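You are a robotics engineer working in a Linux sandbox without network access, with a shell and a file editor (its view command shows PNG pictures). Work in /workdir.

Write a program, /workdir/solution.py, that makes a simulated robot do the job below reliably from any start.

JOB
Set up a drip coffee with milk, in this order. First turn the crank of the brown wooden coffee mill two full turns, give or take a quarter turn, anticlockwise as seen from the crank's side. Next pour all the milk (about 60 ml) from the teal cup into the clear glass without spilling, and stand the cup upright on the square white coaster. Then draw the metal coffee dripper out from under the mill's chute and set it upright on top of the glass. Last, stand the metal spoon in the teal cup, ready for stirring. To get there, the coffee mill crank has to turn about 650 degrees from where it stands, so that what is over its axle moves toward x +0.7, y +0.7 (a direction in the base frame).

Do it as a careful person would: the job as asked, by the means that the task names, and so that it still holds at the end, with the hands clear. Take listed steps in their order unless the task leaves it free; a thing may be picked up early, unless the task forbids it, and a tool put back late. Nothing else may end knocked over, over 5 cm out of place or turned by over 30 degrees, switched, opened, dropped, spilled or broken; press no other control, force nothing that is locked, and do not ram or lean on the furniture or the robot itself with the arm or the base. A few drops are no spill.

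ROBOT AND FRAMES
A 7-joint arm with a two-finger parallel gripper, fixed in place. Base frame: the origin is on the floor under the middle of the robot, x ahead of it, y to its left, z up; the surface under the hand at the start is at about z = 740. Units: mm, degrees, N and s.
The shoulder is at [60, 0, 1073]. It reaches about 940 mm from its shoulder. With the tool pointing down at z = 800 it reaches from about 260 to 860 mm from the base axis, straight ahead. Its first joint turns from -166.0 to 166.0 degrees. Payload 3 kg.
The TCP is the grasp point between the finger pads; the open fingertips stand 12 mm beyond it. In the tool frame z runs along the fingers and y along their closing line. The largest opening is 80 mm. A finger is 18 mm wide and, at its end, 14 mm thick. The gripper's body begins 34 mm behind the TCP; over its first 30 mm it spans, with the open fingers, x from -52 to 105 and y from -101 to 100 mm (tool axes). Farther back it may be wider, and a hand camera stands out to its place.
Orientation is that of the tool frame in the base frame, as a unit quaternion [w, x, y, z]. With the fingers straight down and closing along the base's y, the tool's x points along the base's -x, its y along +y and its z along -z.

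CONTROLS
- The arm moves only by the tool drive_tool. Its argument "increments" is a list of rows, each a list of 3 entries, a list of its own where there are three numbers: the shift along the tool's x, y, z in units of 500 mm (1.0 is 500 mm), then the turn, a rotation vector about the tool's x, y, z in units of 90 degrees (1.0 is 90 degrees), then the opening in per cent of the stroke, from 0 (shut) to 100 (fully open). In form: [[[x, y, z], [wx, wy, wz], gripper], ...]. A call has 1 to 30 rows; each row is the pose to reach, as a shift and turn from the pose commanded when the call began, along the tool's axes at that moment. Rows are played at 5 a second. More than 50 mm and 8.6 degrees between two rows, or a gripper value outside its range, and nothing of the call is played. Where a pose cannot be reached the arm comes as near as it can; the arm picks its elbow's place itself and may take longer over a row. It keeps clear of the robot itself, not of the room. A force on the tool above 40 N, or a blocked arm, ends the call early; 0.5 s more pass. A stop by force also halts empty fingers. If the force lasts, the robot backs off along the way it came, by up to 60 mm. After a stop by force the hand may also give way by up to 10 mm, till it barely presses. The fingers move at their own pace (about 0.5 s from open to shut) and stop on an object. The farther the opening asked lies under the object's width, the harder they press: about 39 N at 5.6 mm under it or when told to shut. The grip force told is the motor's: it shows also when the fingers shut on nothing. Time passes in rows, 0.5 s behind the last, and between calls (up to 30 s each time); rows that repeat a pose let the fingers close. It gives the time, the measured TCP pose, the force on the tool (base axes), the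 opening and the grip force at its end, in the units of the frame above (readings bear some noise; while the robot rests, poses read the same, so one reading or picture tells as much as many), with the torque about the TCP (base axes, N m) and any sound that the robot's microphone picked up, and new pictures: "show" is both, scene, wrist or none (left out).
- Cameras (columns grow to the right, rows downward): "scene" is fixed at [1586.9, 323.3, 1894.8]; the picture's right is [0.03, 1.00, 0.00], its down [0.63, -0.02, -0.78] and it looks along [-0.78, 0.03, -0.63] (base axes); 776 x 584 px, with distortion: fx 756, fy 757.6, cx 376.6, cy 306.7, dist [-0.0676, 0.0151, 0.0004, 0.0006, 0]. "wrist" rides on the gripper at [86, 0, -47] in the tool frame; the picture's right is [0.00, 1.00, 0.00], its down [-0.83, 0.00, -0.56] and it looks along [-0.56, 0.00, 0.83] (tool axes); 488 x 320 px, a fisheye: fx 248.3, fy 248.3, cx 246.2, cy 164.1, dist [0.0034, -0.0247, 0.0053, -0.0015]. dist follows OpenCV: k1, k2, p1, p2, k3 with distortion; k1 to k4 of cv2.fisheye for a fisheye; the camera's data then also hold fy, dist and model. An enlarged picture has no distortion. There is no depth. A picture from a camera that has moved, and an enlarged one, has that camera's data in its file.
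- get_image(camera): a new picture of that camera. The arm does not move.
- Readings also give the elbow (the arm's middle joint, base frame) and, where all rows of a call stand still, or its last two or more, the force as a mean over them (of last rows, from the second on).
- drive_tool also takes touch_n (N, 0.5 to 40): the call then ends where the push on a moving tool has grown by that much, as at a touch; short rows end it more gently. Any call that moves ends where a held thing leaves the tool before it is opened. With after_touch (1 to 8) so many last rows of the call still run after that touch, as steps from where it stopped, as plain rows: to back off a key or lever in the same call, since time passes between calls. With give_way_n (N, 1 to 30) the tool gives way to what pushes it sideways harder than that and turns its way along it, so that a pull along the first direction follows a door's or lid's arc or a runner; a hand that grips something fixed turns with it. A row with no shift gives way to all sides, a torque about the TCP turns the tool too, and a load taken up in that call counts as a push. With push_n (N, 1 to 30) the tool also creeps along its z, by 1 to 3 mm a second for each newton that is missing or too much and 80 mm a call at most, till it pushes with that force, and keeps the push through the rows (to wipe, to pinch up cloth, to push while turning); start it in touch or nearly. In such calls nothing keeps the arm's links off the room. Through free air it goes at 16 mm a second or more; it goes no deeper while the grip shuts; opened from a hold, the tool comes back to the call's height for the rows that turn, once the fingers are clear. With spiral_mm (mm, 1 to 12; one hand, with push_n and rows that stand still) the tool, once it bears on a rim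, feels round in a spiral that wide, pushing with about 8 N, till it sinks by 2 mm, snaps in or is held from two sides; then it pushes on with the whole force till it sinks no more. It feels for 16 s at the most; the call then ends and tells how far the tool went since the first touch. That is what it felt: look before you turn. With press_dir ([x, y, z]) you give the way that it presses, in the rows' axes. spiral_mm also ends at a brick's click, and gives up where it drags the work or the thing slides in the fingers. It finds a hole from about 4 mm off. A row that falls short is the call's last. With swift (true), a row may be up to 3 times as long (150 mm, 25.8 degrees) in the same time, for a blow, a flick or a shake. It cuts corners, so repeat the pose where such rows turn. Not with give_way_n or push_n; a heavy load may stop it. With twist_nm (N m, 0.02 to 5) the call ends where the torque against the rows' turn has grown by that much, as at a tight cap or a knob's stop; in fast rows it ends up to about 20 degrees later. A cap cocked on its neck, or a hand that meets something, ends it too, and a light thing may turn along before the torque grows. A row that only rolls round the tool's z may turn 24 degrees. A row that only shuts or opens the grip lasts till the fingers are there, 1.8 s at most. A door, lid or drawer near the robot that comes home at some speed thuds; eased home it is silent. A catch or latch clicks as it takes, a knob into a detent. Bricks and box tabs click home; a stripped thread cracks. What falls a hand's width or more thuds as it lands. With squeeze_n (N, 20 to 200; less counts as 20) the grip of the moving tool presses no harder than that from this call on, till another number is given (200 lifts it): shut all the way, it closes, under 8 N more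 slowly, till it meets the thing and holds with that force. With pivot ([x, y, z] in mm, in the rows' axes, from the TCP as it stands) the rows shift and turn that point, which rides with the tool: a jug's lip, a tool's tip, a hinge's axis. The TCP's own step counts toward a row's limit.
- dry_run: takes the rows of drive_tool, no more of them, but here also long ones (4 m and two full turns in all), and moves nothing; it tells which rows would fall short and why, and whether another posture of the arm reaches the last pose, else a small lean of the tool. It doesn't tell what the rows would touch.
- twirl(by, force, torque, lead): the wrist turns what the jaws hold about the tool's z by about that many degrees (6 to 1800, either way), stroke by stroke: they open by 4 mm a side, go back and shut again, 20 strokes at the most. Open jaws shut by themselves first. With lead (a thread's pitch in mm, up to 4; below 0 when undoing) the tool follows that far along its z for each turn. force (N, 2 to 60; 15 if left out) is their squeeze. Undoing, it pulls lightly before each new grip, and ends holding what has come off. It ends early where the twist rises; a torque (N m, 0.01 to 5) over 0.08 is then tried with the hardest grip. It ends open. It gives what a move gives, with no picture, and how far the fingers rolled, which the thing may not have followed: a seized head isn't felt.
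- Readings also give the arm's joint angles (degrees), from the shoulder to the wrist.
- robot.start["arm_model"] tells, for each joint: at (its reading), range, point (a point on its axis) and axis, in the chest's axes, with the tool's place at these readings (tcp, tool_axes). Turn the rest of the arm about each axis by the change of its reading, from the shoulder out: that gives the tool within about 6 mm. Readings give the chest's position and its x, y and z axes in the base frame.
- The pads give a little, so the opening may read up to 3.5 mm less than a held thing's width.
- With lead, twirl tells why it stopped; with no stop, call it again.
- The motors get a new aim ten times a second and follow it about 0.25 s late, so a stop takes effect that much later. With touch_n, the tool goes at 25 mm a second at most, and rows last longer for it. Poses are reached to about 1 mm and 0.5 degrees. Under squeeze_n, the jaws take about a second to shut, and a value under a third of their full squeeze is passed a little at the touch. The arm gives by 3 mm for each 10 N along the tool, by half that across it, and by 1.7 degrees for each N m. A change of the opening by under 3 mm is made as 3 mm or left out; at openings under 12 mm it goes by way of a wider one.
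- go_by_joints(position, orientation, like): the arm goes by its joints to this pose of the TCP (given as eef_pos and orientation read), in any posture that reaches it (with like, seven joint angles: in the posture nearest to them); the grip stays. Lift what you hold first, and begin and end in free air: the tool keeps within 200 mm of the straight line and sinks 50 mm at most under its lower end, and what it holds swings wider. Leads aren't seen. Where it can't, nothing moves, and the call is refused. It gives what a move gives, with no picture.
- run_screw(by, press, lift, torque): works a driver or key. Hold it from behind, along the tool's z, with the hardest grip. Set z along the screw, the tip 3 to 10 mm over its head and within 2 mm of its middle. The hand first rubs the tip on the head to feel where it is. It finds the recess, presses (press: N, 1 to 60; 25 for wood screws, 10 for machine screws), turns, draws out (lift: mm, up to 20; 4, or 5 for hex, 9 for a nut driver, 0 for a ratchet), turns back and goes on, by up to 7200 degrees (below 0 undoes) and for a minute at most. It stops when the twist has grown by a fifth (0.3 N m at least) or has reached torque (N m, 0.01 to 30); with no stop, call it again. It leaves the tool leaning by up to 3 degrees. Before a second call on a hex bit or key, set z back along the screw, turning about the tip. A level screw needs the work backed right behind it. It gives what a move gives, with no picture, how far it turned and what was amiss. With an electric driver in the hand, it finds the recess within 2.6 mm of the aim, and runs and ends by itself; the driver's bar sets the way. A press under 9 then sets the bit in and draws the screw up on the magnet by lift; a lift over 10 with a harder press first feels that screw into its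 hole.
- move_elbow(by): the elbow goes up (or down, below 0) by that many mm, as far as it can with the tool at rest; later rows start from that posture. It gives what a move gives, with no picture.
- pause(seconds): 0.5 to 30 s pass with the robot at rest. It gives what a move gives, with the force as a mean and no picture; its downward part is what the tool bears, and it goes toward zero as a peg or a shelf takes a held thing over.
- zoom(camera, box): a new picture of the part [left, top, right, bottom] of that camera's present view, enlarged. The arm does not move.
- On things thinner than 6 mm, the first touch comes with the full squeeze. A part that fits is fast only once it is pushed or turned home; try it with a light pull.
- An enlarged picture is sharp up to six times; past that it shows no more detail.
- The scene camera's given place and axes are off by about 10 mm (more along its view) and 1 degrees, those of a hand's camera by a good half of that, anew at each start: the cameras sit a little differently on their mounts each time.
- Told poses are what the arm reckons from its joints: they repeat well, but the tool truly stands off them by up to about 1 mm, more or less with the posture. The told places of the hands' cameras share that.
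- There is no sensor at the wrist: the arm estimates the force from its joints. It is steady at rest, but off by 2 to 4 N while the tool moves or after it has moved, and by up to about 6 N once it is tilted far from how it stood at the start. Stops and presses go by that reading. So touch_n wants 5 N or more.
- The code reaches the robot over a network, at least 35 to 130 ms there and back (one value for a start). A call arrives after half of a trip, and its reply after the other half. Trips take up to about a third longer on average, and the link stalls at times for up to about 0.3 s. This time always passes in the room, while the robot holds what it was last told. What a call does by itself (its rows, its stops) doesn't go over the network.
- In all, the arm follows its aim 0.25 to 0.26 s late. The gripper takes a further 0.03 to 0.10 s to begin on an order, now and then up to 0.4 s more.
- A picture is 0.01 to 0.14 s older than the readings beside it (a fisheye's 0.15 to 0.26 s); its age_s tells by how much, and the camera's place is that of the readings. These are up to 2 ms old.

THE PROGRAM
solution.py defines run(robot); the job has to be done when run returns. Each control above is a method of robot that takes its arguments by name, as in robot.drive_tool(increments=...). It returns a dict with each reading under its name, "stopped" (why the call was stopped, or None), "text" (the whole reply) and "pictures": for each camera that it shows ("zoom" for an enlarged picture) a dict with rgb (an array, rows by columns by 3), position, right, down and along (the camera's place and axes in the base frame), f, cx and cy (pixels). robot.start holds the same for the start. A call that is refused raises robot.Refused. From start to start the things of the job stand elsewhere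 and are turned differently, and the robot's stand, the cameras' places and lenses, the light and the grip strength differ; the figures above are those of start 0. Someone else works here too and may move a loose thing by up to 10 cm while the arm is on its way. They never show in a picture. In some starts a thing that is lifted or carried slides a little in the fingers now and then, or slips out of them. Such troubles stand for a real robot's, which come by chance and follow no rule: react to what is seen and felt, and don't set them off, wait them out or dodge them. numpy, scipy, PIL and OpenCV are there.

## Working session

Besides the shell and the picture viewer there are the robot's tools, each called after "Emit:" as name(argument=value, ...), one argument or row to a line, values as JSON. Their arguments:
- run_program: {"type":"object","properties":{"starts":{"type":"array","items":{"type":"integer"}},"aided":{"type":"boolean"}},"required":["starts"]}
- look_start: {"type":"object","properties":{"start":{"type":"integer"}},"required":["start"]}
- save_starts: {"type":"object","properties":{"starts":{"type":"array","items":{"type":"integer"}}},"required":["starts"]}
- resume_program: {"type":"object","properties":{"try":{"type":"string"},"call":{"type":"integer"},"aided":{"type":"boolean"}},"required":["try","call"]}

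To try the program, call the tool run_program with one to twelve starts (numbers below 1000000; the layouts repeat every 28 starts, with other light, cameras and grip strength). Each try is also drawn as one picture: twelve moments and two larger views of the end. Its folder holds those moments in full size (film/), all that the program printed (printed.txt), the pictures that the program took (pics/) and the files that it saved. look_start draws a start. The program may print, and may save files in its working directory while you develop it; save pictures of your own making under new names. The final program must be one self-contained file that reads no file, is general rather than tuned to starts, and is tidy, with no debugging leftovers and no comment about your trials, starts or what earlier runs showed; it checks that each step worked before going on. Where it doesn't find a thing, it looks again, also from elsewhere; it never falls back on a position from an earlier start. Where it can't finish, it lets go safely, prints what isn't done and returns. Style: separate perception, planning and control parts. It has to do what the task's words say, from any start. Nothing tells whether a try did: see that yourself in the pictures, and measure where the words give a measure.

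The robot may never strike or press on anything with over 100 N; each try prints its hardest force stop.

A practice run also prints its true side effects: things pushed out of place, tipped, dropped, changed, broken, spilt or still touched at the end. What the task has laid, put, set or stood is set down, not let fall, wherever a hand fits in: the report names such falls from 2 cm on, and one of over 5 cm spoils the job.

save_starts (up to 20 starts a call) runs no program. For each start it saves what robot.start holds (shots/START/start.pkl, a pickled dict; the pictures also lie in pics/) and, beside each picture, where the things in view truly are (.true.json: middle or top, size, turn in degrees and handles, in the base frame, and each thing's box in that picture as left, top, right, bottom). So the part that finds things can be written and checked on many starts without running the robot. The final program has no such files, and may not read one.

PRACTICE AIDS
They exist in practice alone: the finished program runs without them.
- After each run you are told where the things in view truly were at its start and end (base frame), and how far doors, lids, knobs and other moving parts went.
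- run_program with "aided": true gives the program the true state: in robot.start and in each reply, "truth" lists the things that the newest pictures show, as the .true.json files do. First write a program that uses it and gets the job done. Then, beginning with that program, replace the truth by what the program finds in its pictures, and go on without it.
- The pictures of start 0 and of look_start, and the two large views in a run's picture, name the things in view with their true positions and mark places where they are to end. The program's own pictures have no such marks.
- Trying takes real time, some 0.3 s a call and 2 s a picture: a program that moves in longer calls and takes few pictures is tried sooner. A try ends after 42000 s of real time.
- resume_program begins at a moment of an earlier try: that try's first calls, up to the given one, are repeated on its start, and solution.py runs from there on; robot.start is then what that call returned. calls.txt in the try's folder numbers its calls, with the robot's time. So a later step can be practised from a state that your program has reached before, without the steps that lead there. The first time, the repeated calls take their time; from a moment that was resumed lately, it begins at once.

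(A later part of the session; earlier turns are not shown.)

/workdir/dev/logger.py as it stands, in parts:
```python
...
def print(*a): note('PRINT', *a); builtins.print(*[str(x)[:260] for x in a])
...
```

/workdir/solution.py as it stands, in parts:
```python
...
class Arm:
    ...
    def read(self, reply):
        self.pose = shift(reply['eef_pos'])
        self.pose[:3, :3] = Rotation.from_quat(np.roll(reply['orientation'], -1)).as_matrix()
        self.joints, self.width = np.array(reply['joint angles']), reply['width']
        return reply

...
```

View /workdir/pics/a1.png

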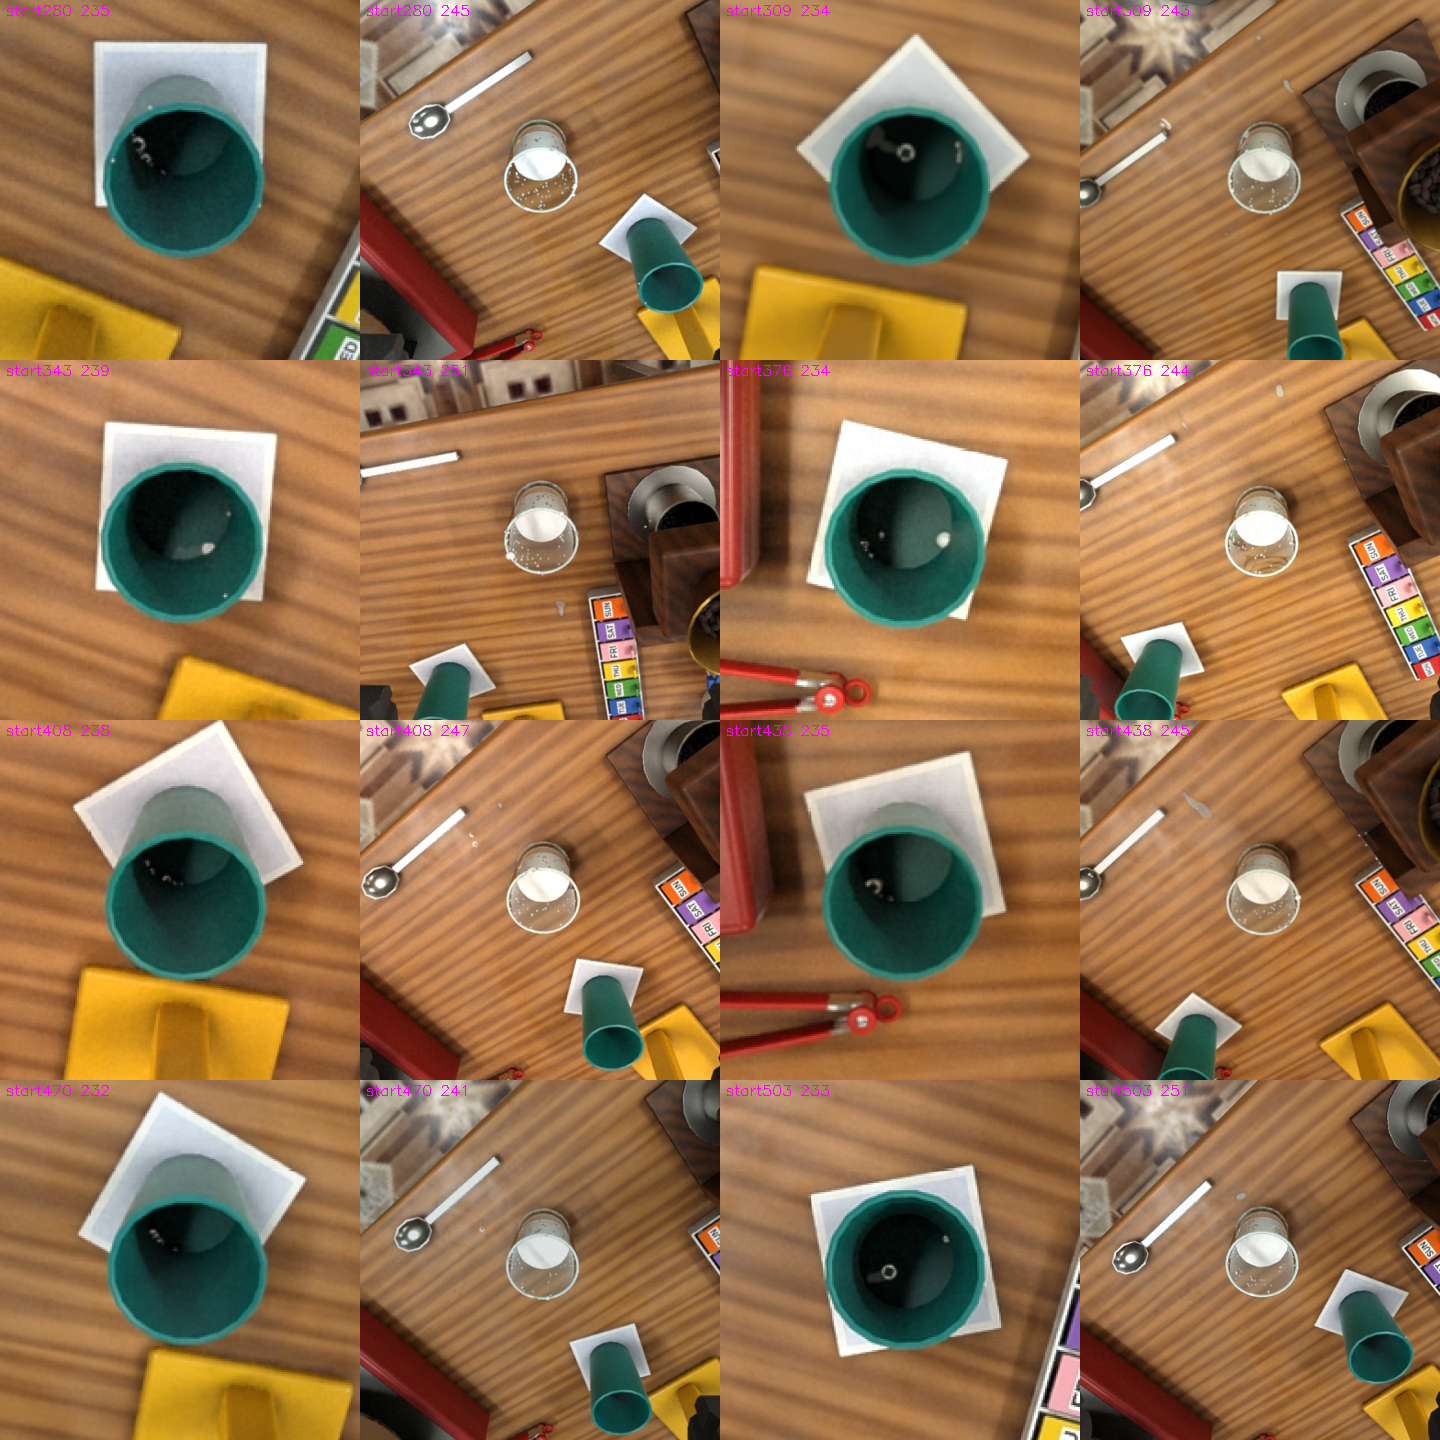

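View /workdir/pics/a.png

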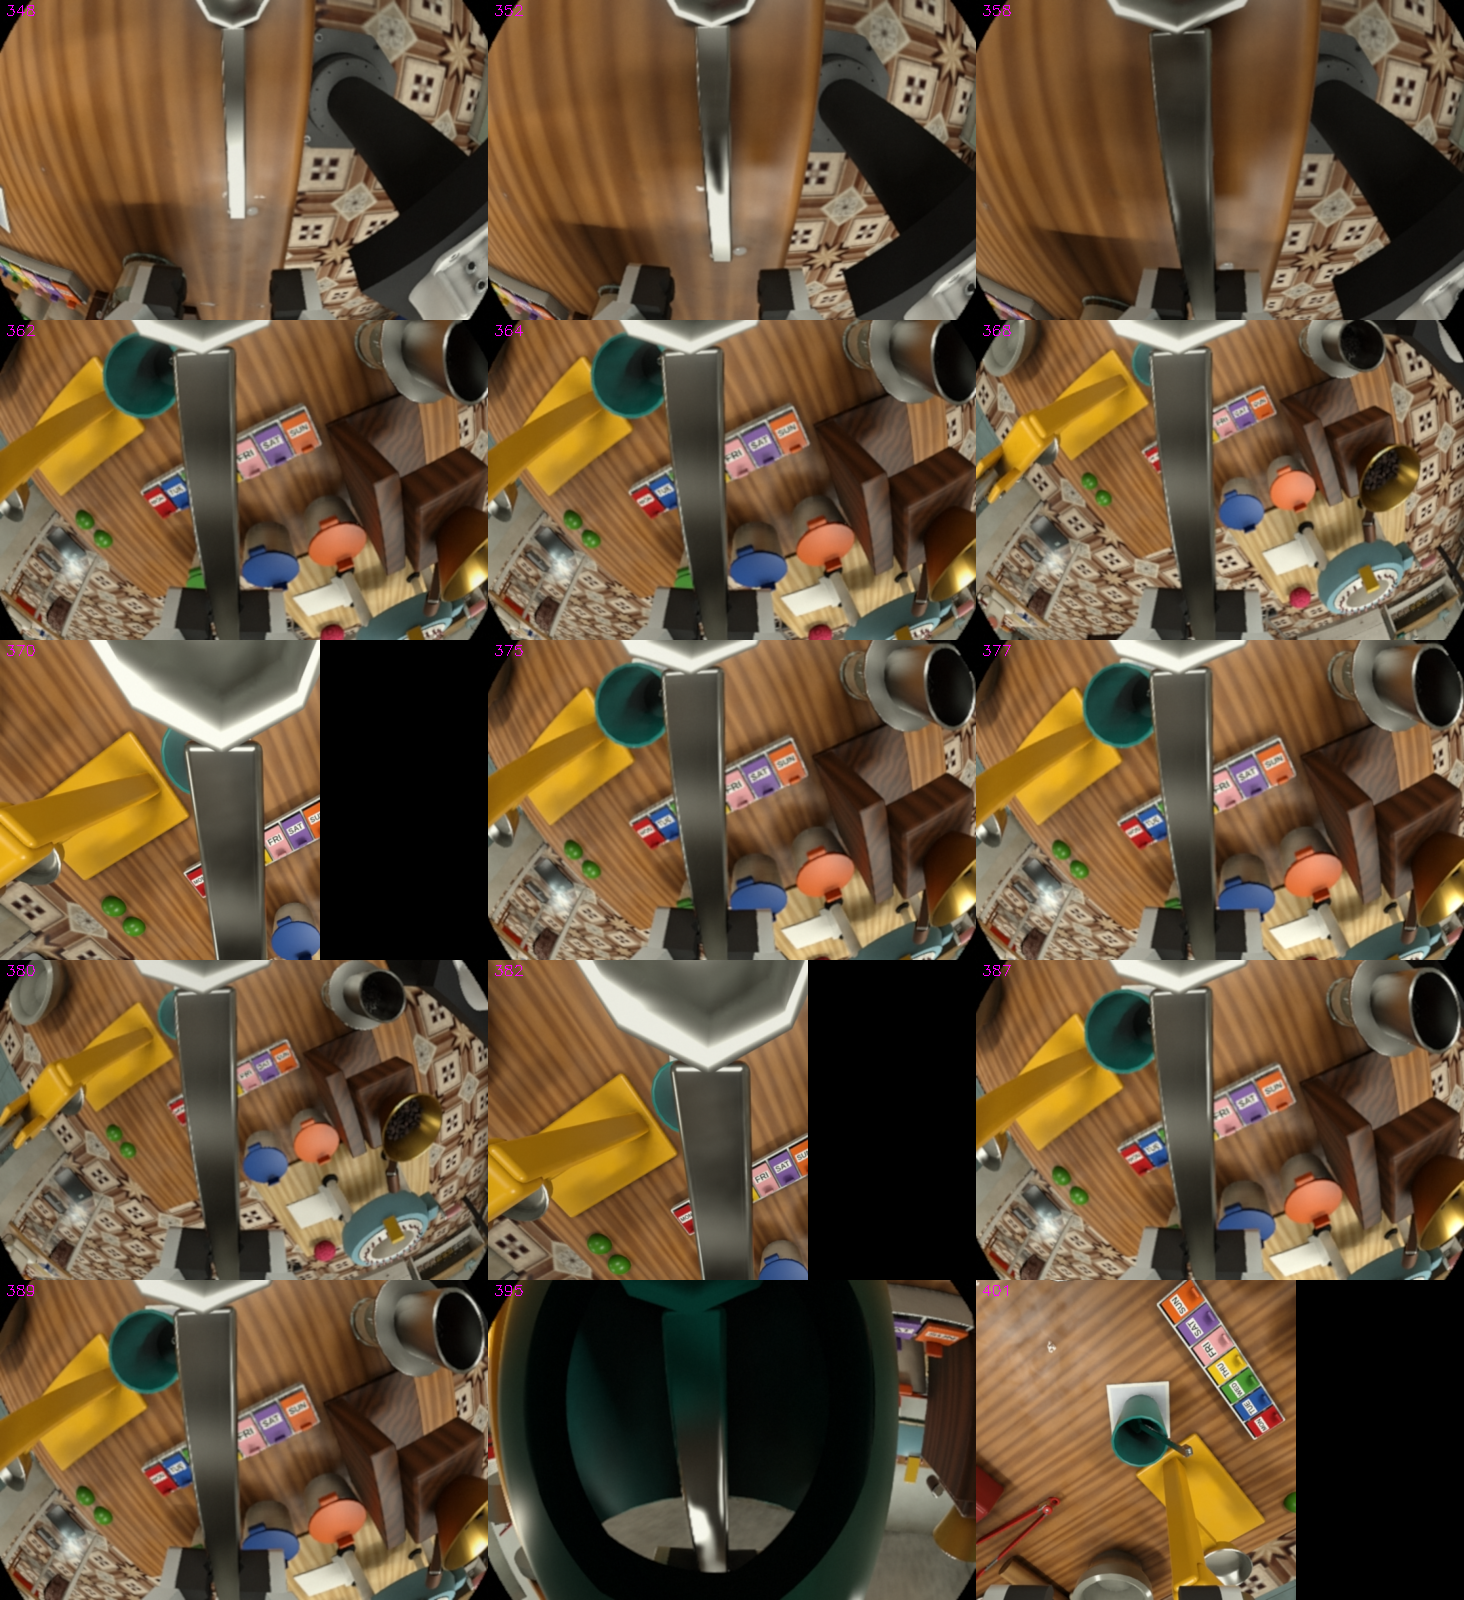

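```bash
cd /workdir && md5sum solution.py /tmp/solution_v7.py && wc -l solution.py && python3 -c "import ast,sys; ast.parse(open('solution.py').read()); print('parses')" && grep -nE "open\(|truth|pickle|imread|imwrite|np\.load|np\.save|TODO|debug" solution.py; grep -nE "^(import|from|class|def run)" solution.py
```

```text
62fbdb991802e35970cfaf8c3416ea05  solution.py
62fbdb991802e35970cfaf8c3416ea05  /tmp/solution_v7.py
1777 solution.py
parses
6:from collections import namedtuple
7:from contextlib import suppress
8:from itertools import combinations, islice, product, zip_longest
10:import cv2
11:import numpy as np
12:from scipy import ndimage
13:from scipy.optimize import least_squares
14:from scipy.spatial.transform import Rotation
17:class Trouble(Exception):
21:class NoWay(Trouble):
220:class View:
540:class Room:
607:class Scene:
821:class Kinematics:
897:class Planner:
1320:class Arm:
1387:class Skills:
1581:class Barista(Skills):
1772:def run(robot):
```

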